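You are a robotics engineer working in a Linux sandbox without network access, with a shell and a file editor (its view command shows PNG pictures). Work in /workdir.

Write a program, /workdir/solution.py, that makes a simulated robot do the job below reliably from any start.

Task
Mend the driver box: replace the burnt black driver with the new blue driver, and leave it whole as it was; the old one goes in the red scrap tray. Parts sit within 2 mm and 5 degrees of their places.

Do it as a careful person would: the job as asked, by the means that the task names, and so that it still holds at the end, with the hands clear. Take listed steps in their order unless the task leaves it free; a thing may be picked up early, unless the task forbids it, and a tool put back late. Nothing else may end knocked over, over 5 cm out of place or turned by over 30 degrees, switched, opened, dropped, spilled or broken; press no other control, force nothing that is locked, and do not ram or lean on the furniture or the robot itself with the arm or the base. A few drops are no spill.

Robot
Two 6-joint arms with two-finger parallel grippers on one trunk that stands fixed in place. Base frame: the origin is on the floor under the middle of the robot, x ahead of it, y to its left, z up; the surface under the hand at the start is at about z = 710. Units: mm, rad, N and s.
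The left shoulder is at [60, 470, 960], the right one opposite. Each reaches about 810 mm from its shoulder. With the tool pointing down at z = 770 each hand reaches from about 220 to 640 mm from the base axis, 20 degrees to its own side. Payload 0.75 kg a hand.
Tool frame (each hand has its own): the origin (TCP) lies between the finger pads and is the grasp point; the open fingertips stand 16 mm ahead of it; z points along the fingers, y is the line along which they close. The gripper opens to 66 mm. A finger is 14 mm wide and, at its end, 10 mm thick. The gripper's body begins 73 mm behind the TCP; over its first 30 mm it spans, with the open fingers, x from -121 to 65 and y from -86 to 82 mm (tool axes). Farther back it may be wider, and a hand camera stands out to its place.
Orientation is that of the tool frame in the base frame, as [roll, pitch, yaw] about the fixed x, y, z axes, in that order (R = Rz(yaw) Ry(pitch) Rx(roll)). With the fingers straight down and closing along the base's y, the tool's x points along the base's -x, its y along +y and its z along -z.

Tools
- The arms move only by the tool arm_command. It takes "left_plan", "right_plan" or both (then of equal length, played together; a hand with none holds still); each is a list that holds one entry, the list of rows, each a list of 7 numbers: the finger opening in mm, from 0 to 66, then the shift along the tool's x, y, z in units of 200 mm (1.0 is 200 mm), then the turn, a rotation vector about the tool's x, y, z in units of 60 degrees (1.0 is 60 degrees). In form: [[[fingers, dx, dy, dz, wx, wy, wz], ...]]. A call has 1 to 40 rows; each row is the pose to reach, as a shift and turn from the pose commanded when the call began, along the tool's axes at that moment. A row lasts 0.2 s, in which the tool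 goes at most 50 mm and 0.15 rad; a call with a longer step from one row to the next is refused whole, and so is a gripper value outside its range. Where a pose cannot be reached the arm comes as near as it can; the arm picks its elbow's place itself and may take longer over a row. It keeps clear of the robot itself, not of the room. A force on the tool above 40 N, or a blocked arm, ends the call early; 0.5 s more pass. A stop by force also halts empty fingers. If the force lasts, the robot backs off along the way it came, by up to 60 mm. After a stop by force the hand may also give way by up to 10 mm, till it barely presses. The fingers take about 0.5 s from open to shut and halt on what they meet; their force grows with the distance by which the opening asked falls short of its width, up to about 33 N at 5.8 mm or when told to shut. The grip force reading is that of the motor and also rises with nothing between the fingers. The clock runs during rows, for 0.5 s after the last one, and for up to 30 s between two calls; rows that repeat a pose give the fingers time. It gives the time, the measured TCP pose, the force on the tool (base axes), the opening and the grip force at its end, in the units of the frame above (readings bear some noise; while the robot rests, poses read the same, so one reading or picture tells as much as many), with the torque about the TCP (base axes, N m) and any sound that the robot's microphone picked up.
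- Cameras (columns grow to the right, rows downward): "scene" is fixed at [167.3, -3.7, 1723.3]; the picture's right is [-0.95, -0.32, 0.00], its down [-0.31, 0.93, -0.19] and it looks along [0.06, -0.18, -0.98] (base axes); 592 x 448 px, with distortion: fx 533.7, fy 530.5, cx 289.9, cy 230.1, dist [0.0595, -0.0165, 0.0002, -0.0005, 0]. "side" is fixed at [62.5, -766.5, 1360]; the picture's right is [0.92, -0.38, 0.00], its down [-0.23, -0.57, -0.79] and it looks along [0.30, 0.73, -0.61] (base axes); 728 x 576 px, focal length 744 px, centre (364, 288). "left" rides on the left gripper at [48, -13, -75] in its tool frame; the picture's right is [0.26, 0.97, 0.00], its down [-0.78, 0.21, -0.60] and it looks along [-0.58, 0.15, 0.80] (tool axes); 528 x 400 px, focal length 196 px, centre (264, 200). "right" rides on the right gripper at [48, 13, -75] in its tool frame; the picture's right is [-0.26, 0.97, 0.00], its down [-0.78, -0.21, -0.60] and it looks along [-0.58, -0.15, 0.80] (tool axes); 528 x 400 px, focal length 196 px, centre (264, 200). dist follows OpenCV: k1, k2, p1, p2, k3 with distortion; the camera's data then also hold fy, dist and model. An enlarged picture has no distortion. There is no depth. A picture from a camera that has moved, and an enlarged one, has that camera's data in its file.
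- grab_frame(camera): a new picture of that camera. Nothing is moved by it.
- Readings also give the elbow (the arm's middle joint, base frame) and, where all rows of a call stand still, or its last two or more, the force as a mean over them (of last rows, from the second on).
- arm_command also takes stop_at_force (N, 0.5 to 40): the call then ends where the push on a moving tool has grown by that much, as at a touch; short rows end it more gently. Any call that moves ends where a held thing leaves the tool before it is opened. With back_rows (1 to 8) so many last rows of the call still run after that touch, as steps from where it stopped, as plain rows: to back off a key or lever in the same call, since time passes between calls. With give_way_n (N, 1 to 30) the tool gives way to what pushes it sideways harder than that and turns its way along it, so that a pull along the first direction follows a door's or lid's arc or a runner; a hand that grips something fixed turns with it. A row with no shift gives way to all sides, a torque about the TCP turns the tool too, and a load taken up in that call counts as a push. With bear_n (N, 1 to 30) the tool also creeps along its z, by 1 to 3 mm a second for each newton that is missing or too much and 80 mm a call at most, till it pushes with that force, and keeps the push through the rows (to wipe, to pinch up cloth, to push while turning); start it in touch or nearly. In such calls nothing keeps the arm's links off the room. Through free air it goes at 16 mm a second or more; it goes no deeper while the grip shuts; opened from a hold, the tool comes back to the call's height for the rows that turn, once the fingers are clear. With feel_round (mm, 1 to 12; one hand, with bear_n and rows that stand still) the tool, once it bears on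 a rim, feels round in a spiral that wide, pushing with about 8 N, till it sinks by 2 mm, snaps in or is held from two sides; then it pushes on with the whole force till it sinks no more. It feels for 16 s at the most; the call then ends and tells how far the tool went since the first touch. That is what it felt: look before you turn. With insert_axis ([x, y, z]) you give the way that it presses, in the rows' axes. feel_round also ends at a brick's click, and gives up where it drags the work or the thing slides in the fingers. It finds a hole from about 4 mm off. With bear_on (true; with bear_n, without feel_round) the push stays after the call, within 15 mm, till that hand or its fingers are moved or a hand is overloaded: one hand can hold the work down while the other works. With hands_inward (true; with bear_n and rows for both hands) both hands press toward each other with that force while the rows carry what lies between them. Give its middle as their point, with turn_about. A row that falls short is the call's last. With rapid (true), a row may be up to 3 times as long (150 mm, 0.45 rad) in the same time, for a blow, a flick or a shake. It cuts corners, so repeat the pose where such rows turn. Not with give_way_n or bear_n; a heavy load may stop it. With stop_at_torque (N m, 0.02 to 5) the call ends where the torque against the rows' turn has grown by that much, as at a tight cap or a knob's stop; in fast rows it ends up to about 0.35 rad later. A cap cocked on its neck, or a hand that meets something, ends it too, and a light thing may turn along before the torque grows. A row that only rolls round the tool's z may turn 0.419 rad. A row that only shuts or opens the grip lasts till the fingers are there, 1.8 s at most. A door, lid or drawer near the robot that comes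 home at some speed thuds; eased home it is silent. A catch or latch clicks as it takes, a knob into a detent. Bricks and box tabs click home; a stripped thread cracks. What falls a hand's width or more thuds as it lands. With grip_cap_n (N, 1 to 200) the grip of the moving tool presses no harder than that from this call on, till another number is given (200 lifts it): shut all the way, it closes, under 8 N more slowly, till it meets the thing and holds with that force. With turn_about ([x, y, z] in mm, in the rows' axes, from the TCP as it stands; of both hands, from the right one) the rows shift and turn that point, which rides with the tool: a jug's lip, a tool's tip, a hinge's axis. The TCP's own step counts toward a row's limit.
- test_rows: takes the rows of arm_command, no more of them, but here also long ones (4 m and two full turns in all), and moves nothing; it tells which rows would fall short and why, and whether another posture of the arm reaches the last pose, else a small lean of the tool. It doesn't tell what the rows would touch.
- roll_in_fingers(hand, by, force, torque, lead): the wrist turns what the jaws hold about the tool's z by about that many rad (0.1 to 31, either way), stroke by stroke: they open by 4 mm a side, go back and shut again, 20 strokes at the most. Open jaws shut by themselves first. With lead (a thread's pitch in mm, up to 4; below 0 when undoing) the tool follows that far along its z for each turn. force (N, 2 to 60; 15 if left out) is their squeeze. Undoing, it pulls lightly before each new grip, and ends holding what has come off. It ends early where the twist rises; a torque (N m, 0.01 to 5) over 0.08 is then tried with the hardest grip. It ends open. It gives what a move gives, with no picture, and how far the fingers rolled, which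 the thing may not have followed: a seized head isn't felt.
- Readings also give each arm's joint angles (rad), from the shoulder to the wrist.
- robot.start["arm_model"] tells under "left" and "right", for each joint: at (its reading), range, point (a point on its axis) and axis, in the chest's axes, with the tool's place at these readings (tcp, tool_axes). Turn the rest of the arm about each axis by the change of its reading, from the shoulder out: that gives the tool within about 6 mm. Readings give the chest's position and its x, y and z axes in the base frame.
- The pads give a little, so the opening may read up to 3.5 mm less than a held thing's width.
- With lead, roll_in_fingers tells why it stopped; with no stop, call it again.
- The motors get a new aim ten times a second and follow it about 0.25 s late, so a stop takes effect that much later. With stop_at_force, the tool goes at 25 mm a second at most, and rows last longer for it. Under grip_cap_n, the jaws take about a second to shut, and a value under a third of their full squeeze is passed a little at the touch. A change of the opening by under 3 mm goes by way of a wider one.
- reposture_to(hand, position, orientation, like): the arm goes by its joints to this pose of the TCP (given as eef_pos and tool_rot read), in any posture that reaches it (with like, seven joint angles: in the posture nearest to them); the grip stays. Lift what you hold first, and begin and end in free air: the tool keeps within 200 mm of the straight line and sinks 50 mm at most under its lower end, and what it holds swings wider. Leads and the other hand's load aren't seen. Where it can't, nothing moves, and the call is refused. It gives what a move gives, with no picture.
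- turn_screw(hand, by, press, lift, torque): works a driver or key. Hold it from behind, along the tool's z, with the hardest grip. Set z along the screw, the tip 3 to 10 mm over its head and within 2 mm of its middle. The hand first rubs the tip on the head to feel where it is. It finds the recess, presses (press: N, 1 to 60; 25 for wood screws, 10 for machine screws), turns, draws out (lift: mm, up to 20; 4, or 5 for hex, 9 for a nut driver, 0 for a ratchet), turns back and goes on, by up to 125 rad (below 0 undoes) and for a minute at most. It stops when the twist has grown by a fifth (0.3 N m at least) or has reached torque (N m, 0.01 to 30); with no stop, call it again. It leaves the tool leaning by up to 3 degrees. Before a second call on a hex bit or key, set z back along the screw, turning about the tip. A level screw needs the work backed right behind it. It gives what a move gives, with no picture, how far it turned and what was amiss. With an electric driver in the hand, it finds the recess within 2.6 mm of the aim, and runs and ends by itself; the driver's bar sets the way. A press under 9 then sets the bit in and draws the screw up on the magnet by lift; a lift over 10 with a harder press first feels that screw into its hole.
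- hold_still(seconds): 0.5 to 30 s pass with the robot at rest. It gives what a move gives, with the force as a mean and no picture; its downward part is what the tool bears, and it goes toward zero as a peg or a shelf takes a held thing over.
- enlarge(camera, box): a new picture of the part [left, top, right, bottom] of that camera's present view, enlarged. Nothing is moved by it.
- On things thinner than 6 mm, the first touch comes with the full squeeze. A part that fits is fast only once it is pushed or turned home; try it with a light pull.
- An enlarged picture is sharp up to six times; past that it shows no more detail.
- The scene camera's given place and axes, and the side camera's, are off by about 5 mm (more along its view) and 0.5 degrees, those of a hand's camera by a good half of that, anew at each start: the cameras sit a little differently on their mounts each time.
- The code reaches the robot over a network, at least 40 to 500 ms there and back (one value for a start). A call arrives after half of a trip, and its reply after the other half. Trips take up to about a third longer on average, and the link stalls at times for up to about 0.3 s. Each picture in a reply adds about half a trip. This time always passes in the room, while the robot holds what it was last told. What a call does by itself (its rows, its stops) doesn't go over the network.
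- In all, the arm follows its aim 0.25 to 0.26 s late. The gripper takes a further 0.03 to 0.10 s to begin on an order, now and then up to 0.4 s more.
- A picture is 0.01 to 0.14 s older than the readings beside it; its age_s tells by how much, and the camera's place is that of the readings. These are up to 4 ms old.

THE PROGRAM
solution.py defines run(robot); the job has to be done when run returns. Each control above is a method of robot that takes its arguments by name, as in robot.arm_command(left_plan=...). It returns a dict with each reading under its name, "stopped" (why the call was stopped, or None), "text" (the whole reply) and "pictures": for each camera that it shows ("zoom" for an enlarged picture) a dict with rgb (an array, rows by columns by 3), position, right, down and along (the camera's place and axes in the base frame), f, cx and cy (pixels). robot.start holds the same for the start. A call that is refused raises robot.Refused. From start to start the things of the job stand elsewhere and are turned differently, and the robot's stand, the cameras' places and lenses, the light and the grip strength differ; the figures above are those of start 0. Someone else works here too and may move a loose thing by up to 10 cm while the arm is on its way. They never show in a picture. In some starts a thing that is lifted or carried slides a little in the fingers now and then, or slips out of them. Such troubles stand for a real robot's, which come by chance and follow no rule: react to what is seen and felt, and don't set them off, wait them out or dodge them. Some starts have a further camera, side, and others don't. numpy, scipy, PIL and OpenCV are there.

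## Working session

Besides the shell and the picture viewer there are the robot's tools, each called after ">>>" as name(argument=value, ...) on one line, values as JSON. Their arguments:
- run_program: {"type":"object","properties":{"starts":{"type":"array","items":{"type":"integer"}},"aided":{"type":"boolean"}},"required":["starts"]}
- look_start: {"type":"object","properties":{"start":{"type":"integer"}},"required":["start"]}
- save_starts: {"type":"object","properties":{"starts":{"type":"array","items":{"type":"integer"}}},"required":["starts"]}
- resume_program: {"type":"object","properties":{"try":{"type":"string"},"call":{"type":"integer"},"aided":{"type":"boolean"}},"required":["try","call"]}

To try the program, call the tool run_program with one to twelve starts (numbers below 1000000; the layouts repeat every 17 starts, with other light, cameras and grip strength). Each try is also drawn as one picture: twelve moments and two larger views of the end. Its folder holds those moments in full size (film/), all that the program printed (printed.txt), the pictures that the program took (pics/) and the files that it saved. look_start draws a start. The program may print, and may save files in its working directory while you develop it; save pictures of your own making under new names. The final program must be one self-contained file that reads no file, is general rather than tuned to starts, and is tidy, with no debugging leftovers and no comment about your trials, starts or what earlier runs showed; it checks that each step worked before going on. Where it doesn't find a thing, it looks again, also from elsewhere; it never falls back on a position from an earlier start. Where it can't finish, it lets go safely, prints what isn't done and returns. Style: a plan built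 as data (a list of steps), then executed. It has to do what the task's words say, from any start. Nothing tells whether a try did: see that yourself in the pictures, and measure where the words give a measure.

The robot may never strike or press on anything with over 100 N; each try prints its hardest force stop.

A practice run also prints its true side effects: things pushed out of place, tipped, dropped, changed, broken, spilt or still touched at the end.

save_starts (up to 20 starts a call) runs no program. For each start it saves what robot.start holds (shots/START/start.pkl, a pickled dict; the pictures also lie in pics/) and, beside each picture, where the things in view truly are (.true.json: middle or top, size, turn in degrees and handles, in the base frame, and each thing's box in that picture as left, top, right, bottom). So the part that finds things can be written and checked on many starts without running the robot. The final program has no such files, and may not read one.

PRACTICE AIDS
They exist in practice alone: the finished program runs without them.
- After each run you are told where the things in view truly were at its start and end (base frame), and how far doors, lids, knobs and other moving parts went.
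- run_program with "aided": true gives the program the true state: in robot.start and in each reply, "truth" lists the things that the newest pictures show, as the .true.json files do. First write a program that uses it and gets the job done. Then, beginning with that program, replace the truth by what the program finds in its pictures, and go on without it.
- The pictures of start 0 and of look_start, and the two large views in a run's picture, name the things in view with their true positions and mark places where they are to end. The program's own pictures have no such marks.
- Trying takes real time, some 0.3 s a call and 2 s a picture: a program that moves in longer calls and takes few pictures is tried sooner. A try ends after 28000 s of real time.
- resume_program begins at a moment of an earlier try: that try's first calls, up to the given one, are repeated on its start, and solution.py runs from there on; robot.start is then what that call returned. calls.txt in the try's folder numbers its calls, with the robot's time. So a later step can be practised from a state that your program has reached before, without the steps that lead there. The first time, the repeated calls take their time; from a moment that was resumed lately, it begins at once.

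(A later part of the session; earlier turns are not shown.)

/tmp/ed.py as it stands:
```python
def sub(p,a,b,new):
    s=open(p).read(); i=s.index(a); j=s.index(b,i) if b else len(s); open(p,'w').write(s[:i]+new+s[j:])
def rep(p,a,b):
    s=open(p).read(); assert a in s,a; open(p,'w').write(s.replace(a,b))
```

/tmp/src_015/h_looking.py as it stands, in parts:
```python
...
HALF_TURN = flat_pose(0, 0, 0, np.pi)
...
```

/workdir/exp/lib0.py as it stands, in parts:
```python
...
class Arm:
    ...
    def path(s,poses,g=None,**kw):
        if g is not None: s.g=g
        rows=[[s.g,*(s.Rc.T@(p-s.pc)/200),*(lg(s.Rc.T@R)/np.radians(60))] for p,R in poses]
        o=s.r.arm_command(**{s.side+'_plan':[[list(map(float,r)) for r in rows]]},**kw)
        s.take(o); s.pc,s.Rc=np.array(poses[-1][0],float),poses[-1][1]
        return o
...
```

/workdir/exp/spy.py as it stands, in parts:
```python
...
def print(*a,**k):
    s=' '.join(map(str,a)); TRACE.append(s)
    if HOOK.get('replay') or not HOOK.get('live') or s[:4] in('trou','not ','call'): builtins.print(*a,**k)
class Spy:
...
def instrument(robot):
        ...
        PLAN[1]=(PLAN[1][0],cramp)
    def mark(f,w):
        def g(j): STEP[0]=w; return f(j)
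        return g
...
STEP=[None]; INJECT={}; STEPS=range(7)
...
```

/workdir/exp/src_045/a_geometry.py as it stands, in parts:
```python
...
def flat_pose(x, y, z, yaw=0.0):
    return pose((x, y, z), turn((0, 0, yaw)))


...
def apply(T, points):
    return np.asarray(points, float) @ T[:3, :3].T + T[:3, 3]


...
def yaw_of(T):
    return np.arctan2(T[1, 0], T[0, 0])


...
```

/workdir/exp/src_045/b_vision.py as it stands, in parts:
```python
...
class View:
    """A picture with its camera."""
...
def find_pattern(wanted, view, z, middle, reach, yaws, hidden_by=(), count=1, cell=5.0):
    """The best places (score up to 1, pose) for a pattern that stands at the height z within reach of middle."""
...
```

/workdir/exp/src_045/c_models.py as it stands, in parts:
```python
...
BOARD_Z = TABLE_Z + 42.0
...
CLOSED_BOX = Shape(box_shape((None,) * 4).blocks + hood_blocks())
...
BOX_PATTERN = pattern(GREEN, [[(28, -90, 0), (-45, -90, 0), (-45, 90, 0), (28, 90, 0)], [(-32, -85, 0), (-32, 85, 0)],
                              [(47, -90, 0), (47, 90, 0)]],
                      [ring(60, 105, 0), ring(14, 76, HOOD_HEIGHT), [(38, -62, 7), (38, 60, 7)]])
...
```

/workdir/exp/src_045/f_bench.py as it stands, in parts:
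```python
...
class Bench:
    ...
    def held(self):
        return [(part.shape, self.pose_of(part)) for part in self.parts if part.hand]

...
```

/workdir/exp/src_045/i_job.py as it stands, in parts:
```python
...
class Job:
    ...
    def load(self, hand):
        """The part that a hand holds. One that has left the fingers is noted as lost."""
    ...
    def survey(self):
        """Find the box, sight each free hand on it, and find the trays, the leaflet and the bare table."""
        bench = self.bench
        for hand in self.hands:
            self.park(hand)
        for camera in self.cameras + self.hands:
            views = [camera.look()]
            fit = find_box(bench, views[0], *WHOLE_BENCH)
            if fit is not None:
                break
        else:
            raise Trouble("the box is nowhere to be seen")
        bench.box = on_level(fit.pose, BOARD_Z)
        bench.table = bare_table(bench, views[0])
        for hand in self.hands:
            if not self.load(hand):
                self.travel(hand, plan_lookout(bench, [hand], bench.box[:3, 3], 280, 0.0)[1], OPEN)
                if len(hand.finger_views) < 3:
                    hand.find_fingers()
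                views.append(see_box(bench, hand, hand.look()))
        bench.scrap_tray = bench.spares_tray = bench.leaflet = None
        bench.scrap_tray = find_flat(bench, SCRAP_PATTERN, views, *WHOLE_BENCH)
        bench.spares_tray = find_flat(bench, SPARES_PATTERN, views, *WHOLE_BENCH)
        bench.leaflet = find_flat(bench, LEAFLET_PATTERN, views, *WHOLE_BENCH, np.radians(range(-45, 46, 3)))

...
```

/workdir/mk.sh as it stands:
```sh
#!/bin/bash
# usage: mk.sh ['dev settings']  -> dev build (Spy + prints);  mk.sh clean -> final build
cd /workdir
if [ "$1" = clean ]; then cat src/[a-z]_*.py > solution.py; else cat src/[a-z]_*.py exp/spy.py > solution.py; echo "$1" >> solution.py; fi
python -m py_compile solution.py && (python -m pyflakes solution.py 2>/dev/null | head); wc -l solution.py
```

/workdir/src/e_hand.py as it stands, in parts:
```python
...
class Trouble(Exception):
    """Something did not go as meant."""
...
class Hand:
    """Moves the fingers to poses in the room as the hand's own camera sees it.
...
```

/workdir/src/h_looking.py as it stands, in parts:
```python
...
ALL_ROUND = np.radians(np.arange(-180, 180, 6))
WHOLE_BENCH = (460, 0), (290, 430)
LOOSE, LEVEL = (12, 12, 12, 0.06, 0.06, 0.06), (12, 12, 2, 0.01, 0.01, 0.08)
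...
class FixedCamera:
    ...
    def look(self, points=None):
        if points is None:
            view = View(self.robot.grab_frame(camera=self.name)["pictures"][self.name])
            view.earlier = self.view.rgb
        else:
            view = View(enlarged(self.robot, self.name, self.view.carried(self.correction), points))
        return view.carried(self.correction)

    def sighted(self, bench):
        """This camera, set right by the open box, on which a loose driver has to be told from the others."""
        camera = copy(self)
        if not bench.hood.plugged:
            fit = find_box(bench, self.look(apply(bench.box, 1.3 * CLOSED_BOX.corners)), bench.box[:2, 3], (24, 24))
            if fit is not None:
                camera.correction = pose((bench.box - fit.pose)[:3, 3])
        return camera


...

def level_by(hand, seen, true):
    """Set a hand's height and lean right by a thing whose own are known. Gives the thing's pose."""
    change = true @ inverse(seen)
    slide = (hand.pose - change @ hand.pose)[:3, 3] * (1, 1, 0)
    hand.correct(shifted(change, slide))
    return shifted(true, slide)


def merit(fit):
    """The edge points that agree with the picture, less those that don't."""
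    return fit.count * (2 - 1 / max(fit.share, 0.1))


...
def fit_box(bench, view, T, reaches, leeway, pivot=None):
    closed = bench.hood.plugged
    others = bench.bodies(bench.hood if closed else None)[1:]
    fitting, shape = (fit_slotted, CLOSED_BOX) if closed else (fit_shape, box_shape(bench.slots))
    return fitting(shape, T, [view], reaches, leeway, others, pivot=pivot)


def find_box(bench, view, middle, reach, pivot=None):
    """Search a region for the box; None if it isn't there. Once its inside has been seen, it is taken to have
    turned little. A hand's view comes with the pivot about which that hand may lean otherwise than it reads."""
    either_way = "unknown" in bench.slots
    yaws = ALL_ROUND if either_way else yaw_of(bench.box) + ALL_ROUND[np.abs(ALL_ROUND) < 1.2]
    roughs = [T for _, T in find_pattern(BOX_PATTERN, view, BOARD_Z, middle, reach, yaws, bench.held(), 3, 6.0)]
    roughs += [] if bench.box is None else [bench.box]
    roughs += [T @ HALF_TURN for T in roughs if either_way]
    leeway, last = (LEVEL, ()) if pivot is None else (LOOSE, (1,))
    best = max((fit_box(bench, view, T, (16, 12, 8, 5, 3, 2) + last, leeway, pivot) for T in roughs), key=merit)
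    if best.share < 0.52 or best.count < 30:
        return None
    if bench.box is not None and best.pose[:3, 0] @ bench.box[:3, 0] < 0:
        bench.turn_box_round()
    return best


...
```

>>> run_program(starts=[272,273,274,275,276,277,278,279,280,281,282,283])

```text
start 272: the program ran to its end; ended at 201 s after 104 calls; force stops 0; side effects: none; picture: runs/047_start272/film.png
truly, at the start (base frame, mm): blue driver middle [305.0, -3.0, 768.0], turned -90.0 degrees; blue driver middle [305.0, -41.0, 768.0], turned -90.0 degrees; blue driver middle [299.0, 138.0, 726.0], turned -18.0 degrees; blue driver middle [305.0, -117.0, 768.0], turned -90.0 degrees; white slotted hood middle [305.0, -60.0, 770.0], turned -90.0 degrees; burnt black driver middle [305.0, -79.0, 768.0], turned -90.0 degrees; red scrap tray top [255.0, -260.0, 714.0], turned -90.0 degrees; leaflet middle [590.0, -185.0, 843.0], turned -75.0 degrees; red scrap tray middle [255.0, -260.0, 722.0], turned -90.0 degrees; stepper driver box middle [305.0, -60.0, 736.0], turned -90.0 degrees; green spares tray middle [267.0, 122.0, 714.0], turned -114.0 degrees
truly, at the end (base frame, mm): blue driver middle [305.0, -3.0, 768.0], turned -90.0 degrees; blue driver middle [305.0, -41.0, 768.0], turned -90.0 degrees; blue driver middle [305.0, -79.0, 767.0], turned -90.0 degrees; blue driver middle [305.0, -117.0, 768.0], turned -90.0 degrees; white slotted hood middle [305.0, -60.0, 770.0], turned -90.0 degrees; burnt black driver middle [258.0, -257.0, 726.0], turned -90.0 degrees; red scrap tray top [255.0, -260.0, 714.0], turned -90.0 degrees; red scrap tray middle [255.0, -260.0, 722.0], turned -90.0 degrees; leaflet middle [590.0, -185.0, 843.0], turned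 -75.0 degrees; green spares tray middle [267.0, 122.0, 714.0], turned -114.0 degrees; stepper driver box middle [305.0, -60.0, 736.0], turned -90.0 degrees
calls 104 pics 39 robot time 201.4 real 310 cpu 40

start 273: the program ran to its end; ended at 311 s after 126 calls; force stops 0; side effects: none; picture: runs/047_start273/film.png
truly, at the start (base frame, mm): blue driver middle [455.0, -3.0, 768.0], turned -90.0 degrees; blue driver middle [455.0, -41.0, 768.0], turned -90.0 degrees; blue driver middle [554.0, -67.0, 722.0], turned 93.0 degrees; blue driver middle [455.0, -117.0, 768.0], turned -90.0 degrees; white slotted hood middle [455.0, -60.0, 770.0], turned -90.0 degrees; burnt black driver middle [455.0, -79.0, 768.0], turned -90.0 degrees; red scrap tray top [405.0, -260.0, 714.0], turned -90.0 degrees; red scrap tray middle [405.0, -260.0, 722.0], turned -90.0 degrees; green spares tray middle [405.0, 130.0, 714.0], turned -90.0 degrees; stepper driver box middle [455.0, -60.0, 736.0], turned -90.0 degrees; leaflet middle [745.0, -3.0, 843.0], turned -74.0 degrees
truly, at the end (base frame, mm): blue driver middle [455.0, -3.0, 768.0], turned -90.0 degrees; blue driver middle [455.0, -41.0, 768.0], turned -90.0 degrees; blue driver middle [455.0, -79.0, 767.0], turned -90.0 degrees; blue driver middle [455.0, -117.0, 768.0], turned -90.0 degrees; white slotted hood middle [455.0, -60.0, 770.0], turned -90.0 degrees; burnt black driver middle [413.0, -251.0, 726.0], turned -90.0 degrees; red scrap tray top [405.0, -260.0, 714.0], turned -90.0 degrees; red scrap tray middle [405.0, -260.0, 722.0], turned -90.0 degrees; green spares tray middle [405.0, 130.0, 714.0], turned -90.0 degrees; stepper driver box middle [455.0, -60.0, 736.0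], turned -90.0 degrees
calls 126 pics 43 robot time 310.8 real 429 cpu 55

start 274: the program ran to its end; ended at 246 s after 113 calls; force stops 0; side effects: none; picture: runs/047_start274/film.png
truly, at the start (base frame, mm): blue driver middle [355.0, 47.0, 768.0], turned -90.0 degrees; blue driver middle [355.0, 9.0, 768.0], turned -90.0 degrees; blue driver middle [481.0, -77.0, 722.0], turned 46.0 degrees; blue driver middle [355.0, -67.0, 768.0], turned -90.0 degrees; white slotted hood middle [355.0, -10.0, 770.0], turned -90.0 degrees; burnt black driver middle [355.0, -29.0, 768.0], turned -90.0 degrees; red scrap tray top [305.0, -210.0, 714.0], turned -90.0 degrees; stepper driver box middle [355.0, -10.0, 736.0], turned -90.0 degrees; green spares tray middle [305.0, 180.0, 714.0], turned -90.0 degrees; red scrap tray middle [305.0, -210.0, 722.0], turned -90.0 degrees; leaflet middle [660.0, -89.0, 843.0], turned -92.0 degrees
truly, at the end (base frame, mm): blue driver middle [355.0, 47.0, 768.0], turned -90.0 degrees; blue driver middle [355.0, 9.0, 768.0], turned -90.0 degrees; blue driver middle [355.0, -29.0, 767.0], turned -90.0 degrees; blue driver middle [355.0, -67.0, 768.0], turned -90.0 degrees; white slotted hood middle [355.0, -10.0, 770.0], turned -90.0 degrees; burnt black driver middle [303.0, -212.0, 726.0], turned -89.0 degrees; red scrap tray top [305.0, -210.0, 714.0], turned -90.0 degrees; red scrap tray middle [305.0, -210.0, 722.0], turned -90.0 degrees; green spares tray middle [305.0, 180.0, 714.0], turned -90.0 degrees; stepper driver box middle [355.0, -10.0, 736.0], turned -90.0 degrees
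calls 113 pics 40 robot time 245.8 real 363 cpu 52

start 275: the program ran to its end; ended at 265 s after 113 calls; force stops 0; side effects: none; picture: runs/047_start275/film.png
truly, at the start (base frame, mm): blue driver middle [305.0, 97.0, 768.0], turned -90.0 degrees; blue driver middle [305.0, 59.0, 768.0], turned -90.0 degrees; blue driver middle [430.0, 165.0, 722.0], turned 66.0 degrees; blue driver middle [305.0, -17.0, 768.0], turned -90.0 degrees; white slotted hood middle [305.0, 40.0, 770.0], turned -90.0 degrees; burnt black driver middle [305.0, 21.0, 768.0], turned -90.0 degrees; red scrap tray top [255.0, -160.0, 714.0], turned -90.0 degrees; stepper driver box middle [305.0, 40.0, 736.0], turned -90.0 degrees; red scrap tray middle [255.0, -160.0, 722.0], turned -90.0 degrees; leaflet middle [597.0, 35.0, 843.0], turned -83.0 degrees; green spares tray middle [255.0, 230.0, 714.0], turned -90.0 degrees
truly, at the end (base frame, mm): blue driver middle [305.0, 97.0, 768.0], turned -90.0 degrees; blue driver middle [305.0, 59.0, 768.0], turned -90.0 degrees; blue driver middle [305.0, 21.0, 767.0], turned -90.0 degrees; blue driver middle [305.0, -17.0, 768.0], turned -90.0 degrees; white slotted hood middle [305.0, 40.0, 770.0], turned -90.0 degrees; burnt black driver middle [257.0, -158.0, 726.0], turned -90.0 degrees; red scrap tray top [255.0, -160.0, 714.0], turned -90.0 degrees; green spares tray middle [255.0, 230.0, 714.0], turned -90.0 degrees; red scrap tray middle [255.0, -160.0, 722.0], turned -90.0 degrees; stepper driver box middle [305.0, 40.0, 736.0], turned -90.0 degrees
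calls 113 pics 41 robot time 264.9 real 397 cpu 53

start 276: the program ran to its end; ended at 297 s after 112 calls; force stops 0; side effects: none; picture: runs/047_start276/film.png
truly, at the start (base frame, mm): blue driver middle [305.0, 47.0, 768.0], turned -90.0 degrees; blue driver middle [305.0, 9.0, 768.0], turned -90.0 degrees; blue driver middle [348.0, 173.0, 726.0], turned -99.0 degrees; blue driver middle [305.0, -67.0, 768.0], turned -90.0 degrees; white slotted hood middle [305.0, -10.0, 770.0], turned -90.0 degrees; burnt black driver middle [305.0, -29.0, 768.0], turned -90.0 degrees; red scrap tray top [255.0, -210.0, 714.0], turned -90.0 degrees; green spares tray middle [348.0, 173.0, 714.0], turned -99.0 degrees; stepper driver box middle [305.0, -10.0, 736.0], turned -90.0 degrees; red scrap tray middle [255.0, -210.0, 722.0], turned -90.0 degrees; leaflet middle [631.0, -90.0, 843.0], turned -108.0 degrees
truly, at the end (base frame, mm): blue driver middle [305.0, 47.0, 768.0], turned -90.0 degrees; blue driver middle [305.0, 9.0, 768.0], turned -90.0 degrees; blue driver middle [305.0, -29.0, 767.0], turned -90.0 degrees; blue driver middle [305.0, -67.0, 768.0], turned -90.0 degrees; white slotted hood middle [305.0, -10.0, 770.0], turned -90.0 degrees; burnt black driver middle [258.0, -208.0, 726.0], turned -91.0 degrees; red scrap tray top [255.0, -210.0, 714.0], turned -90.0 degrees; red scrap tray middle [255.0, -210.0, 722.0], turned -90.0 degrees; green spares tray middle [348.0, 173.0, 714.0], turned -99.0 degrees
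calls 112 pics 40 robot time 297.1 real 445 cpu 69

start 277: the program ran to its end; ended at 258 s after 128 calls; force stops 0; side effects: none; picture: runs/047_start277/film.png
truly, at the start (base frame, mm): blue driver middle [405.0, -3.0, 768.0], turned -90.0 degrees; blue driver middle [405.0, -41.0, 768.0], turned -90.0 degrees; blue driver middle [448.0, 95.0, 722.0], turned 3.0 degrees; blue driver middle [405.0, -117.0, 768.0], turned -90.0 degrees; white slotted hood middle [405.0, -60.0, 770.0], turned -90.0 degrees; burnt black driver middle [405.0, -79.0, 768.0], turned -90.0 degrees; red scrap tray top [355.0, -260.0, 714.0], turned -90.0 degrees; green spares tray middle [355.0, 130.0, 714.0], turned -90.0 degrees; stepper driver box middle [405.0, -60.0, 736.0], turned -90.0 degrees; red scrap tray middle [355.0, -260.0, 722.0], turned -90.0 degrees; leaflet middle [710.0, -147.0, 843.0], turned -86.0 degrees
truly, at the end (base frame, mm): blue driver middle [405.0, -3.0, 768.0], turned -90.0 degrees; blue driver middle [405.0, -41.0, 768.0], turned -90.0 degrees; blue driver middle [405.0, -79.0, 767.0], turned -90.0 degrees; blue driver middle [405.0, -117.0, 768.0], turned -90.0 degrees; white slotted hood middle [405.0, -60.0, 770.0], turned -90.0 degrees; burnt black driver middle [351.0, -258.0, 726.0], turned -90.0 degrees; red scrap tray top [355.0, -260.0, 714.0], turned -90.0 degrees; red scrap tray middle [355.0, -260.0, 722.0], turned -90.0 degrees; green spares tray middle [355.0, 130.0, 714.0], turned -90.0 degrees; stepper driver box middle [405.0, -60.0, 736.0], turned -90.0 degrees
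calls 128 pics 45 robot time 257.9 real 372 cpu 48

start 278: the program ran to its end; ended at 283 s after 107 calls; force stops 0; side effects: none; picture: runs/047_start278/film.png
truly, at the start (base frame, mm): blue driver middle [455.0, 97.0, 768.0], turned -90.0 degrees; blue driver middle [455.0, 59.0, 768.0], turned -90.0 degrees; blue driver middle [548.0, 243.0, 718.0], turned 2.0 degrees; blue driver middle [455.0, -17.0, 768.0], turned -90.0 degrees; white slotted hood middle [455.0, 40.0, 770.0], turned -90.0 degrees; burnt black driver middle [455.0, 21.0, 768.0], turned -90.0 degrees; red scrap tray top [405.0, -160.0, 714.0], turned -90.0 degrees; red scrap tray middle [405.0, -160.0, 722.0], turned -90.0 degrees; stepper driver box middle [455.0, 40.0, 736.0], turned -90.0 degrees; green spares tray middle [479.0, 246.0, 714.0], turned -70.0 degrees; leaflet middle [776.0, -52.0, 843.0], turned -109.0 degrees
truly, at the end (base frame, mm): blue driver middle [455.0, 97.0, 768.0], turned -90.0 degrees; blue driver middle [455.0, 59.0, 768.0], turned -90.0 degrees; blue driver middle [322.0, -55.0, 718.0], turned -149.0 degrees; blue driver middle [455.0, -17.0, 768.0], turned -90.0 degrees; white slotted hood middle [352.0, 180.0, 727.0], turned -120.0 degrees; burnt black driver middle [399.0, -157.0, 726.0], turned -121.0 degrees; red scrap tray top [405.0, -160.0, 714.0], turned -90.0 degrees; red scrap tray middle [405.0, -160.0, 722.0], turned -90.0 degrees; green spares tray middle [479.0, 246.0, 714.0], turned -70.0 degrees
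trouble: the new driver is not where it was
trouble: no hand can get a view of the place
trouble: no hand can carry the new driver from where it is
trouble: no hand can get a view of the place
trouble: no hand can carry the new driver from where it is
trouble: no hand can get a view of the place
trouble: no hand can carry the new driver from where it is
trouble: no hand can get a view of the place
trouble: no hand can carry the new driver from where it is
trouble: no hand can get a view of the place
trouble: no hand can carry the new driver from where it is
trouble: no hand can get a view of the place
trouble: no hand can carry the new driver from where it is
not done: plug the new driver in; put the hood back; move the hands clear
calls 107 pics 53 robot time 234.0 real 492 cpu 127

start 279: the program ran to its end; ended at 303 s after 125 calls; force stops 0; side effects: none; picture: runs/047_start279/film.png
truly, at the start (base frame, mm): blue driver middle [405.0, -3.0, 768.0], turned -90.0 degrees; blue driver middle [405.0, -41.0, 768.0], turned -90.0 degrees; blue driver middle [491.0, -83.0, 722.0], turned 146.0 degrees; blue driver middle [405.0, -117.0, 768.0], turned -90.0 degrees; white slotted hood middle [405.0, -60.0, 770.0], turned -90.0 degrees; burnt black driver middle [405.0, -79.0, 768.0], turned -90.0 degrees; red scrap tray top [355.0, -260.0, 714.0], turned -90.0 degrees; red scrap tray middle [355.0, -260.0, 722.0], turned -90.0 degrees; green spares tray middle [355.0, 130.0, 714.0], turned -90.0 degrees; stepper driver box middle [405.0, -60.0, 736.0], turned -90.0 degrees; leaflet middle [631.0, -68.0, 843.0], turned -89.0 degrees
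truly, at the end (base frame, mm): blue driver middle [405.0, -3.0, 768.0], turned -90.0 degrees; blue driver middle [405.0, -41.0, 768.0], turned -90.0 degrees; blue driver middle [405.0, -79.0, 767.0], turned -90.0 degrees; blue driver middle [405.0, -117.0, 768.0], turned -90.0 degrees; white slotted hood middle [405.0, -60.0, 770.0], turned -90.0 degrees; burnt black driver middle [355.0, -256.0, 726.0], turned -89.0 degrees; red scrap tray top [355.0, -260.0, 714.0], turned -90.0 degrees; red scrap tray middle [355.0, -260.0, 722.0], turned -90.0 degrees; green spares tray middle [355.0, 130.0, 714.0], turned -90.0 degrees; stepper driver box middle [405.0, -60.0, 736.0], turned -90.0 degrees
calls 125 pics 45 robot time 303.0 real 432 cpu 51

start 280: the program ran to its end; ended at 230 s after 100 calls; force stops 0; side effects: none; picture: runs/047_start280/film.png
truly, at the start (base frame, mm): blue driver middle [455.0, -3.0, 768.0], turned -90.0 degrees; blue driver middle [455.0, -41.0, 768.0], turned -90.0 degrees; blue driver middle [563.0, -56.0, 722.0], turned -75.0 degrees; blue driver middle [455.0, -117.0, 768.0], turned -90.0 degrees; white slotted hood middle [455.0, -60.0, 770.0], turned -90.0 degrees; burnt black driver middle [455.0, -79.0, 768.0], turned -90.0 degrees; red scrap tray top [405.0, -260.0, 714.0], turned -90.0 degrees; green spares tray middle [405.0, 130.0, 714.0], turned -90.0 degrees; red scrap tray middle [405.0, -260.0, 722.0], turned -90.0 degrees; stepper driver box middle [455.0, -60.0, 736.0], turned -90.0 degrees
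truly, at the end (base frame, mm): blue driver middle [455.0, -3.0, 768.0], turned -90.0 degrees; blue driver middle [455.0, -41.0, 768.0], turned -90.0 degrees; blue driver middle [455.0, -79.0, 767.0], turned -90.0 degrees; blue driver middle [455.0, -117.0, 768.0], turned -90.0 degrees; white slotted hood middle [455.0, -60.0, 770.0], turned -90.0 degrees; burnt black driver middle [405.0, -261.0, 726.0], turned -121.0 degrees; red scrap tray top [405.0, -260.0, 714.0], turned -90.0 degrees; red scrap tray middle [405.0, -260.0, 722.0], turned -90.0 degrees; green spares tray middle [405.0, 130.0, 714.0], turned -90.0 degrees; stepper driver box middle [455.0, -60.0, 736.0], turned -90.0 degrees
calls 100 pics 38 robot time 229.5 real 357 cpu 45

start 281: the program ran to its end; ended at 297 s after 130 calls; force stops 0; side effects: none; picture: runs/047_start281/film.png
truly, at the start (base frame, mm): blue driver middle [455.0, -3.0, 768.0], turned -90.0 degrees; blue driver middle [455.0, -41.0, 768.0], turned -90.0 degrees; blue driver middle [496.0, 109.0, 726.0], turned -106.0 degrees; blue driver middle [455.0, -117.0, 768.0], turned -90.0 degrees; white slotted hood middle [455.0, -60.0, 770.0], turned -90.0 degrees; burnt black driver middle [455.0, -79.0, 768.0], turned -90.0 degrees; red scrap tray top [405.0, -260.0, 714.0], turned -90.0 degrees; red scrap tray middle [405.0, -260.0, 722.0], turned -90.0 degrees; green spares tray middle [477.0, 137.0, 714.0], turned -84.0 degrees; stepper driver box middle [455.0, -60.0, 736.0], turned -90.0 degrees; leaflet middle [710.0, -7.0, 843.0], turned -72.0 degrees
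truly, at the end (base frame, mm): blue driver middle [455.0, -3.0, 768.0], turned -90.0 degrees; blue driver middle [455.0, -41.0, 768.0], turned -90.0 degrees; blue driver middle [455.0, -79.0, 767.0], turned -90.0 degrees; blue driver middle [455.0, -117.0, 768.0], turned -90.0 degrees; white slotted hood middle [455.0, -60.0, 770.0], turned -90.0 degrees; burnt black driver middle [406.0, -251.0, 726.0], turned -91.0 degrees; red scrap tray top [405.0, -260.0, 714.0], turned -90.0 degrees; red scrap tray middle [405.0, -260.0, 722.0], turned -90.0 degrees; green spares tray middle [477.0, 137.0, 714.0], turned -84.0 degrees; stepper driver box middle [455.0, -60.0, 736.0], turned -90.0 degrees
calls 130 pics 44 robot time 297.1 real 460 cpu 69

start 282: the program ran to its end; ended at 242 s after 115 calls; force stops 0; side effects: none; picture: runs/047_start282/film.png
truly, at the start (base frame, mm): blue driver middle [405.0, 147.0, 768.0], turned -90.0 degrees; blue driver middle [405.0, 109.0, 768.0], turned -90.0 degrees; blue driver middle [504.0, 247.0, 722.0], turned 32.0 degrees; blue driver middle [405.0, 33.0, 768.0], turned -90.0 degrees; white slotted hood middle [405.0, 90.0, 770.0], turned -90.0 degrees; burnt black driver middle [405.0, 71.0, 768.0], turned -90.0 degrees; red scrap tray top [355.0, -110.0, 714.0], turned -90.0 degrees; green spares tray middle [355.0, 280.0, 714.0], turned -90.0 degrees; red scrap tray middle [355.0, -110.0, 722.0], turned -90.0 degrees; stepper driver box middle [405.0, 90.0, 736.0], turned -90.0 degrees; leaflet middle [735.0, -41.0, 843.0], turned -94.0 degrees
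truly, at the end (base frame, mm): blue driver middle [405.0, 147.0, 768.0], turned -90.0 degrees; blue driver middle [405.0, 109.0, 768.0], turned -90.0 degrees; blue driver middle [405.0, 71.0, 767.0], turned -90.0 degrees; blue driver middle [406.0, 33.0, 768.0], turned -90.0 degrees; white slotted hood middle [405.0, 90.0, 770.0], turned -90.0 degrees; burnt black driver middle [364.0, -114.0, 726.0], turned -149.0 degrees; red scrap tray top [355.0, -110.0, 714.0], turned -90.0 degrees; green spares tray middle [355.0, 280.0, 714.0], turned -90.0 degrees; red scrap tray middle [355.0, -110.0, 722.0], turned -90.0 degrees; stepper driver box middle [405.0, 90.0, 736.0], turned -90.0 degrees
calls 115 pics 43 robot time 242.1 real 363 cpu 53

start 283: the program ran to its end; ended at 235 s after 119 calls; force stops 0; side effects: none; picture: runs/047_start283/film.png
truly, at the start (base frame, mm): blue driver middle [455.0, 47.0, 768.0], turned -90.0 degrees; blue driver middle [455.0, 9.0, 768.0], turned -90.0 degrees; blue driver middle [497.0, -148.0, 722.0], turned 172.0 degrees; blue driver middle [455.0, -67.0, 768.0], turned -90.0 degrees; white slotted hood middle [455.0, -10.0, 770.0], turned -90.0 degrees; burnt black driver middle [455.0, -29.0, 768.0], turned -90.0 degrees; red scrap tray top [405.0, -210.0, 714.0], turned -90.0 degrees; red scrap tray middle [405.0, -210.0, 722.0], turned -90.0 degrees; stepper driver box middle [455.0, -10.0, 736.0], turned -90.0 degrees; green spares tray middle [405.0, 180.0, 714.0], turned -90.0 degrees
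truly, at the end (base frame, mm): blue driver middle [455.0, 47.0, 768.0], turned -90.0 degrees; blue driver middle [455.0, 9.0, 768.0], turned -90.0 degrees; blue driver middle [455.0, -29.0, 767.0], turned -90.0 degrees; blue driver middle [455.0, -67.0, 768.0], turned -90.0 degrees; white slotted hood middle [455.0, -10.0, 770.0], turned -90.0 degrees; burnt black driver middle [403.0, -209.0, 726.0], turned -121.0 degrees; red scrap tray top [405.0, -210.0, 714.0], turned -90.0 degrees; red scrap tray middle [405.0, -210.0, 722.0], turned -90.0 degrees; green spares tray middle [405.0, 180.0, 714.0], turned -90.0 degrees
calls 119 pics 39 robot time 235.4 real 341 cpu 39
```

```bash
cd /workdir; n=$(grep -n "done: put the burnt" runs/047_start278/trace.txt | cut -d: -f1); awk -v n=$n 'NR>=n' runs/047_start278/trace.txt | grep -v "box fit\|pattern" | cut -c1-170 | head -48
```

```text
done: put the burnt driver in the scrap tray
   57 130.4 carry new driver left grasp (-0 -11 7 y90 t80) firm False to (367 44 721 y120 t100) False
   58 148.8 move r 23 (300 -340 1020 y-130 t155) miss [-2.4 -0.5 4.0 | 0.6 -0.6 0.5] w 23.7 Fz 1.1
   59 155.4 move l 27 (551 240 790 y-178 t180) miss [-0.7 -1.3 -0.8 | -0.6 0.0 0.2] w 35.9 Fz 1.0
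   60 155.4 driver fit 1 1.56 (541 237 722 y-88 t100)
   60 155.4 bias left [4.4 -8.0 -1.2 | -0.3 -0.8 -1.0]
   60 155.4 loose new driver left True (541 238 721 y-88 t100) []
   61 157.3 move l 1 (550 238 754 y-178 t180) miss [-1.1 -0.7 -0.1 | -0.1 0.4 -0.2] w 35.9 Fz 1.0
   62 157.3 driver fit 1 1.49 (541 238 721 y-89 t100)
   62 157.3 bias left [4.4 -8.0 -1.4 | -0.4 -1.0 -1.0]
   62 157.3 loose new driver left True (541 238 721 y-89 t100) []
   63 159.7 move l 1 (550 239 730 y-179 t180) miss [1.7 -1.3 0.6 | -0.2 -0.2 -0.1] w 35.9 Fz 2.2
   64 160.6 move l 1 (552 237 731 y-179 t179) miss [0.0 0.0 0.2 | 0.0 0.0 0.0] w 35.9 Fz -0.9
   66 163.9 move l 1 (550 239 770 y-179 t180) miss [-0.8 0.6 -1.6 | 0.2 0.1 -0.2] w 22.7 Fz -3.1
   67 163.9 driver fit 1 1.36 (539 240 759 y-91 t100)
   67 163.9 hold True [-0.6 0.3 -1.5 | -0.2 2.1 -0.5]
   67 163.9 carry new driver left grasp (0 -11 9 y79 t80) firm False to (367 44 721 y120 t100) False
   68 182.5 move l 13 (358 39 770 y32 t179) miss [2.4 1.5 -0.3 | 0.1 -0.7 -0.3] w 22.7 Fz 1.3
   69 182.5 driver fit 1 1.47 (369 47 760 y121 t102)
   69 182.5 hold True [-0.4 1.3 -1.5 | -1.9 0.9 -0.8]
   70 184.2 move l 1 (358 39 743 y31 t178) miss [0.5 0.4 1.0 | 0.1 -0.1 0.0] w 22.7 Fz 1.7
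   71 186.0 move l 1 (358 39 727 y31 t178) miss [1.5 -0.7 2.3 | 0.1 -0.1 0.1] w 22.7 Fz 5.4
   72 187.1 move l 1 (358 39 722 y31 t178) miss [2.3 -1.7 7.3 | -0.1 -0.2 0.1] w 22.7 Fz 12.8
   73 188.1 move l 1 (360 37 730 y31 t178) miss [-0.3 0.1 0.2 | 0.0 0.0 -0.0] w 22.7 Fz 0.2
   75 191.4 move l 1 (360 38 775 y31 t178) miss [-2.1 1.5 -1.8 | 0.6 0.6 0.3] w 35.7 Fz -2.4
   76 191.4 driver fit 1 1.45 (368 44 719 y120 t100)
   76 191.4 bias left [4.4 -8.0 0.5 | -1.8 -1.7 -1.0]
   76 191.4 loose new driver left True (369 43 721 y120 t100) []
   76 191.4 carry new driver right grasp (-0 -10 16 y-90 t120) firm False to (323 35 712 y30 t15) False
   77 211.0 move l 25 (300 340 1020 y130 t155) miss [-1.1 0.3 6.2 | -1.1 -0.9 0.1] w 35.7 Fz 2.6
   78 218.0 move r 25 (354 34 787 y30 t140) miss [1.6 -0.3 0.2 | -0.5 -0.6 0.3] w 35.7 Fz 2.2
   79 218.0 driver fit 1 0.00 (369 43 721 y120 t100)
   81 218.0 driver fit 240 1.20 (462 -16 754 y1 t1)
   82 218.0 driver fit 240 1.16 (462 61 754 y0 t1)
   83 218.0 driver fit 240 1.08 (464 100 752 y0 t0)
   83 218.0 loose new driver right False (369 43 721 y120 t100) []
trouble: the new driver is not where it was
   84 223.8 move r 1 (355 35 788 y31 t140) miss [-0.4 -0.2 -0.8 | -0.1 0.2 -0.1] w 35.7 Fz -0.9
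   86 226.8 move r 1 (356 34 823 y31 t140) miss [0.0 -0.9 -2.3 | -0.3 0.0 -0.5] w 43.8 Fz -3.8
   87 234.0 move r 25 (300 -340 1020 y-130 t155) miss [-3.1 0.6 4.2 | 1.5 -1.1 0.2] w 43.8 Fz 1.5
   89 234.0 driver fit 1 0.01 (349 52 727 y120 t100)
   91 234.0 driver fit 240 1.46 (339 -51 720 y121 t100)
   91 234.0 loose new driver scene True (339 -52 721 y121 t100) []
   92 234.0 table spots 86
trouble: no hand can get a view of the place
trouble: no hand can carry the new driver from where it is
   94 234.0 driver fit 1 1.56 (338 -51 719 y121 t100)
   94 234.0 loose new driver scene True (339 -51 721 y121 t100) []
```

View /workdir/runs/047_start278/film.png

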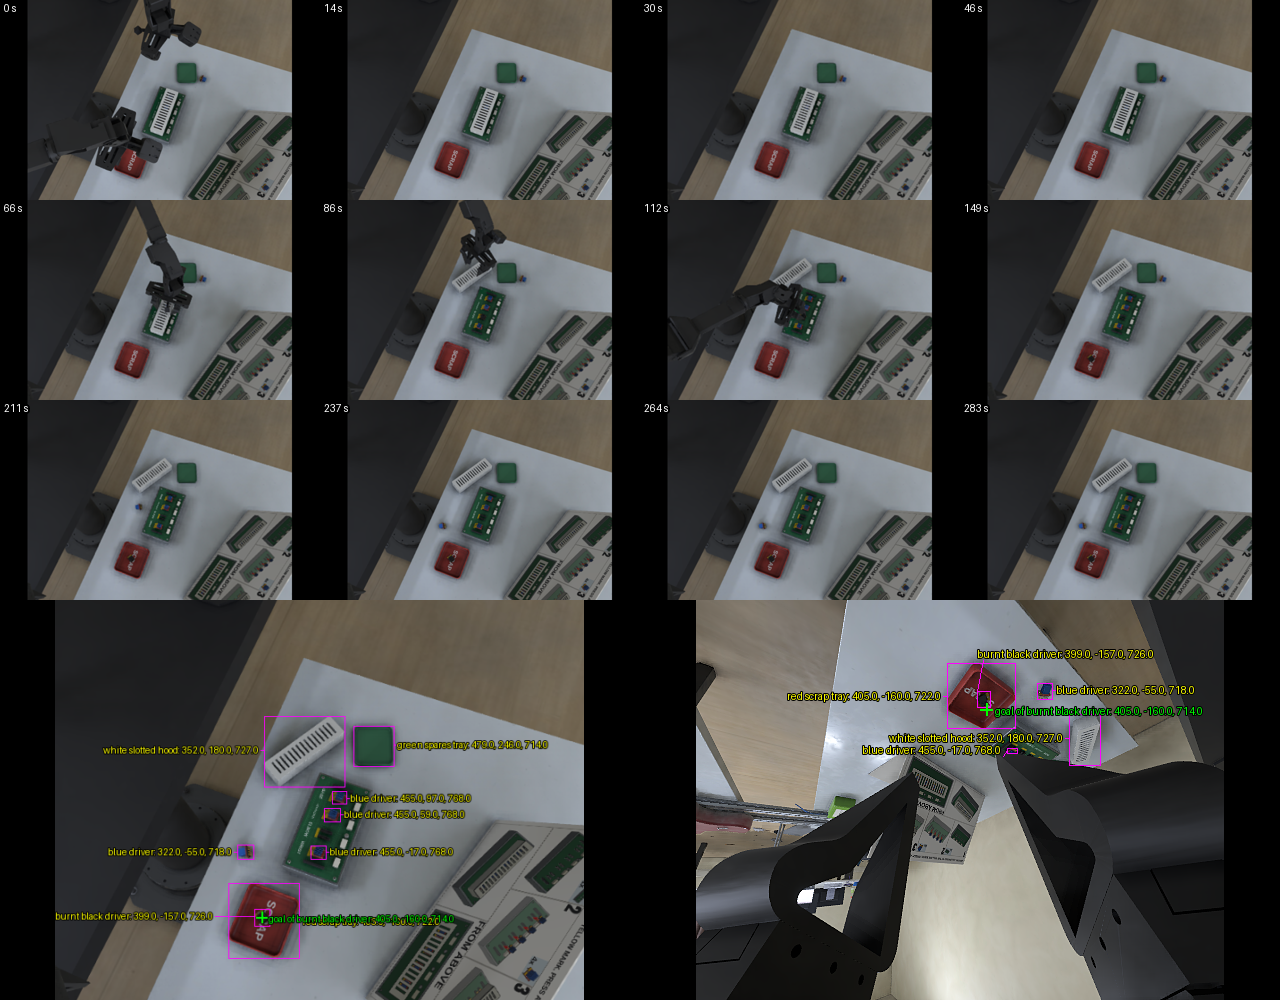

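```bash
cd /workdir && awk '$1>=84 && $1<=97 || /^trou/' runs/047_start278/trace.txt | cut -c1-200 | head -44
```

```text
trouble: the new driver is not where it was
   84 223.8 move r 1 (355 35 788 y31 t140) miss [-0.4 -0.2 -0.8 | -0.1 0.2 -0.1] w 35.7 Fz -0.9
   86 226.8 move r 1 (356 34 823 y31 t140) miss [0.0 -0.9 -2.3 | -0.3 0.0 -0.5] w 43.8 Fz -3.8
   87 234.0 move r 25 (300 -340 1020 y-130 t155) miss [-3.1 0.6 4.2 | 1.5 -1.1 0.2] w 43.8 Fz 1.5
   88 234.0 pattern BOX_PATTERN [('0.50', '(461 38 752 y0 t0)'), ('-1.00', '(437 14 752 y-66 t0)'), ('-1.00', '(437 14 752 y-66 t0)')]
   88 234.0 box fit 0.93 561 [-0.1 0.5 -0.7 | -0.0 0.3 0.0]
   88 234.0 box fit 0.06 34 [0.1 -1.0 0.1 | 0.1 0.0 -3.3]
   88 234.0 box fit 0.06 34 [0.1 -1.0 0.1 | 0.1 0.0 -3.3]
   88 234.0 box fit 0.93 561 [-0.1 0.5 -0.7 | -0.0 0.3 0.0]
   89 234.0 driver fit 1 0.01 (349 52 727 y120 t100)
   91 234.0 driver fit 240 1.46 (339 -51 720 y121 t100)
   91 234.0 loose new driver scene True (339 -52 721 y121 t100) []
   92 234.0 pattern BOX_PATTERN [('0.51', '(460 42 752 y0 t0)'), ('0.32', '(526 36 752 y-6 t0)'), ('0.25', '(712 -132 752 y-18 t0)')]
   92 234.0 box fit 0.50 122 [1.7 -3.8 0.6 | 0.2 0.1 -0.3]
   92 234.0 box fit 0.14 37 [-2.9 -1.7 0.0 | 0.0 0.0 5.9]
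   92 234.0 box fit 0.78 46 [3.8 10.4 0.0 | -0.0 -0.0 -0.5]
   92 234.0 box fit 0.48 118 [0.4 0.4 0.7 | 0.2 0.1 -0.2]
   92 234.0 table spots 86
trouble: no hand can get a view of the place
trouble: no hand can carry the new driver from where it is
   93 234.0 pattern BOX_PATTERN [('0.27', '(710 -140 752 y-18 t0)'), ('-1.00', '(692 -146 752 y-84 t0)'), ('-1.00', '(692 -146 752 y-84 t0)')]
   93 234.0 box fit 0.29 2 [3.3 9.4 0.0 | -0.0 0.0 -1.1]
   93 234.0 box fit 0.04 11 [8.6 -20.5 0.1 | -0.0 0.0 -17.3]
   93 234.0 box fit 0.04 11 [8.6 -20.5 0.1 | -0.0 0.0 -17.3]
   93 234.0 box fit 0.17 1 [-0.4 -1.3 -0.0 | 0.0 -0.0 0.2]
   94 234.0 driver fit 1 1.56 (338 -51 719 y121 t100)
   94 234.0 loose new driver scene True (339 -51 721 y121 t100) []
   95 234.0 pattern BOX_PATTERN [('0.52', '(460 42 752 y-0 t0)'), ('0.32', '(526 42 752 y6 t0)'), ('0.25', '(712 -132 752 y-18 t0)')]
   95 234.0 box fit 0.49 122 [1.7 -3.8 0.8 | 0.2 0.1 0.3]
   95 234.0 box fit 0.13 33 [-3.0 -7.6 -0.1 | -0.0 -0.0 -5.4]
   95 234.0 box fit 0.83 50 [3.9 10.5 0.0 | -0.0 -0.0 -0.0]
   95 234.0 box fit 0.82 49 [0.1 0.1 -0.0 | -0.0 -0.0 0.0]
   95 234.0 table spots 85
trouble: no hand can get a view of the place
trouble: no hand can carry the new driver from where it is
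   96 234.0 pattern BOX_PATTERN [('0.26', '(710 -140 752 y-18 t0)'), ('-1.00', '(692 -146 752 y-84 t0)'), ('-1.00', '(692 -146 752 y-84 t0)')]
   96 234.0 box fit 0.38 3 [3.5 9.8 0.0 | 0.0 0.0 -0.6]
   96 234.0 box fit 0.04 12 [8.5 -20.6 0.1 | -0.0 0.0 -17.2]
   96 234.0 box fit 0.04 12 [8.5 -20.6 0.1 | -0.0 0.0 -17.2]
   96 234.0 box fit 0.50 3 [-2.1 -6.8 -0.0 | 0.0 -0.0 1.3]
   97 234.0 driver fit 1 1.58 (338 -51 719 y121 t100)
   97 234.0 loose new driver scene True (339 -51 721 y121 t100) []
trouble: no hand can get a view of the place
trouble: no hand can carry the new driver from where it is
```

```bash
cd /workdir && python - <<'E'
import sys; sys.path.insert(0,'exp')
from ed import *
sub('src/h_looking.py','def find_box(','    if best.share < 0.52','''def find_box(bench, view, middle, reach, pivot=None, camera=None):
    """Search a region for the box; None if it isn't there. Once its inside has been seen, it is taken to have
    turned little. A hand's view comes with the pivot about which that hand may lean otherwise than it reads.
    Given the camera, each likely place is judged by a closer view, since the leaflet shows boxes too."""
    either_way = "unknown" in bench.slots
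    yaws = ALL_ROUND if either_way else yaw_of(bench.box) + ALL_ROUND[np.abs(ALL_ROUND) < 1.2]
    roughs = [T for _, T in find_pattern(BOX_PATTERN, view, BOARD_Z, middle, reach, yaws, bench.held(), 3, 6.0)]
    roughs += [] if bench.box is None else [bench.box]
    views = [camera.look(box_outline(T)) if camera else view for T in roughs]
    leeway, last = (LEVEL, ()) if pivot is None else (LOOSE, (1,))
    best = max((fit_box(bench, close, T @ way, (16, 12, 8, 5, 3, 2) + last, leeway, pivot)
                for T, close in zip(roughs, views) for way in (np.eye(4), HALF_TURN)[:1 + either_way]), key=merit)
''')
rep('src/h_looking.py','self.look(apply(bench.box, 1.3 * CLOSED_BOX.corners))','self.look(box_outline(bench.box))')
rep('src/h_looking.py','''def level_by(''','''def box_outline(T):
    return apply(T, 1.3 * CLOSED_BOX.corners)


def level_by(''')
rep('src/i_job.py','fit = find_box(bench, views[0], *WHOLE_BENCH)','fit = find_box(bench, views[0], *WHOLE_BENCH, camera=camera)')
rep('exp/spy.py','''    def mark(f,w):''','''    if 'fuzz' in INJECT:
        mv=Hand.move; fz={}; rec=Job.recover
        def rec2(j):
            fz['in']=1
            try: rec(j)
            finally: fz['in']=0
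        def mv2(h,*P,**k):
            if not fz.get('in') and fz.get(STEP[0],0)<INJECT['fuzz'][1] and not k.get('touching') and k.get('pace',40)>8 and rng.random()<INJECT['fuzz'][0]:
                fz[STEP[0]]=fz.get(STEP[0],0)+1; raise Trouble('fuzz')
            return mv(h,*P,**k)
        Hand.move=mv2; Job.recover=rec2
    def mark(f,w):''')
rep('exp/spy.py',"s[:4] in('trou','not ','call')","s[:4] in('trou','not ','call') and s!='trouble: fuzz'")
E
cat > exp/t72.py <<'E'
exec(open('/workdir/exp/rp.py').read())
# true open-box share in whole scene pictures, and the zoom of the false place in 278
import io,contextlib
L=pickle.load(open('runs/047_start278/log.pkl','rb'))
b=Bench(); b.box=flat_pose(461,38,BOARD_Z); b.slots=('good',None,'good','good'); b.hood.plugged=False
for leaf in (None,):
  for n,T in ((88,b.box),(93,flat_pose(712,-132,BOARD_Z,-.31))):
    v=View(list(L[n][2]['pictures'].values())[0])
    for closed in (False,True):
        b.hood.plugged=closed
        f=fit_box(b,v,T,(16,12,8,5,3,2),LEVEL); print(n,closed,'%.2f %d merit %.0f'%(f.share,f.count,merit(f)))
E
python exp/t72.py; ./mk.sh "INJECT={'fuzz':(0.14,2)}"
```

```text
88 False 0.93 561 merit 516
88 True 0.55 415 merit 76
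93 False 0.05 26 merit -208
93 True 0.17 136 merit -548
2290 solution.py
```

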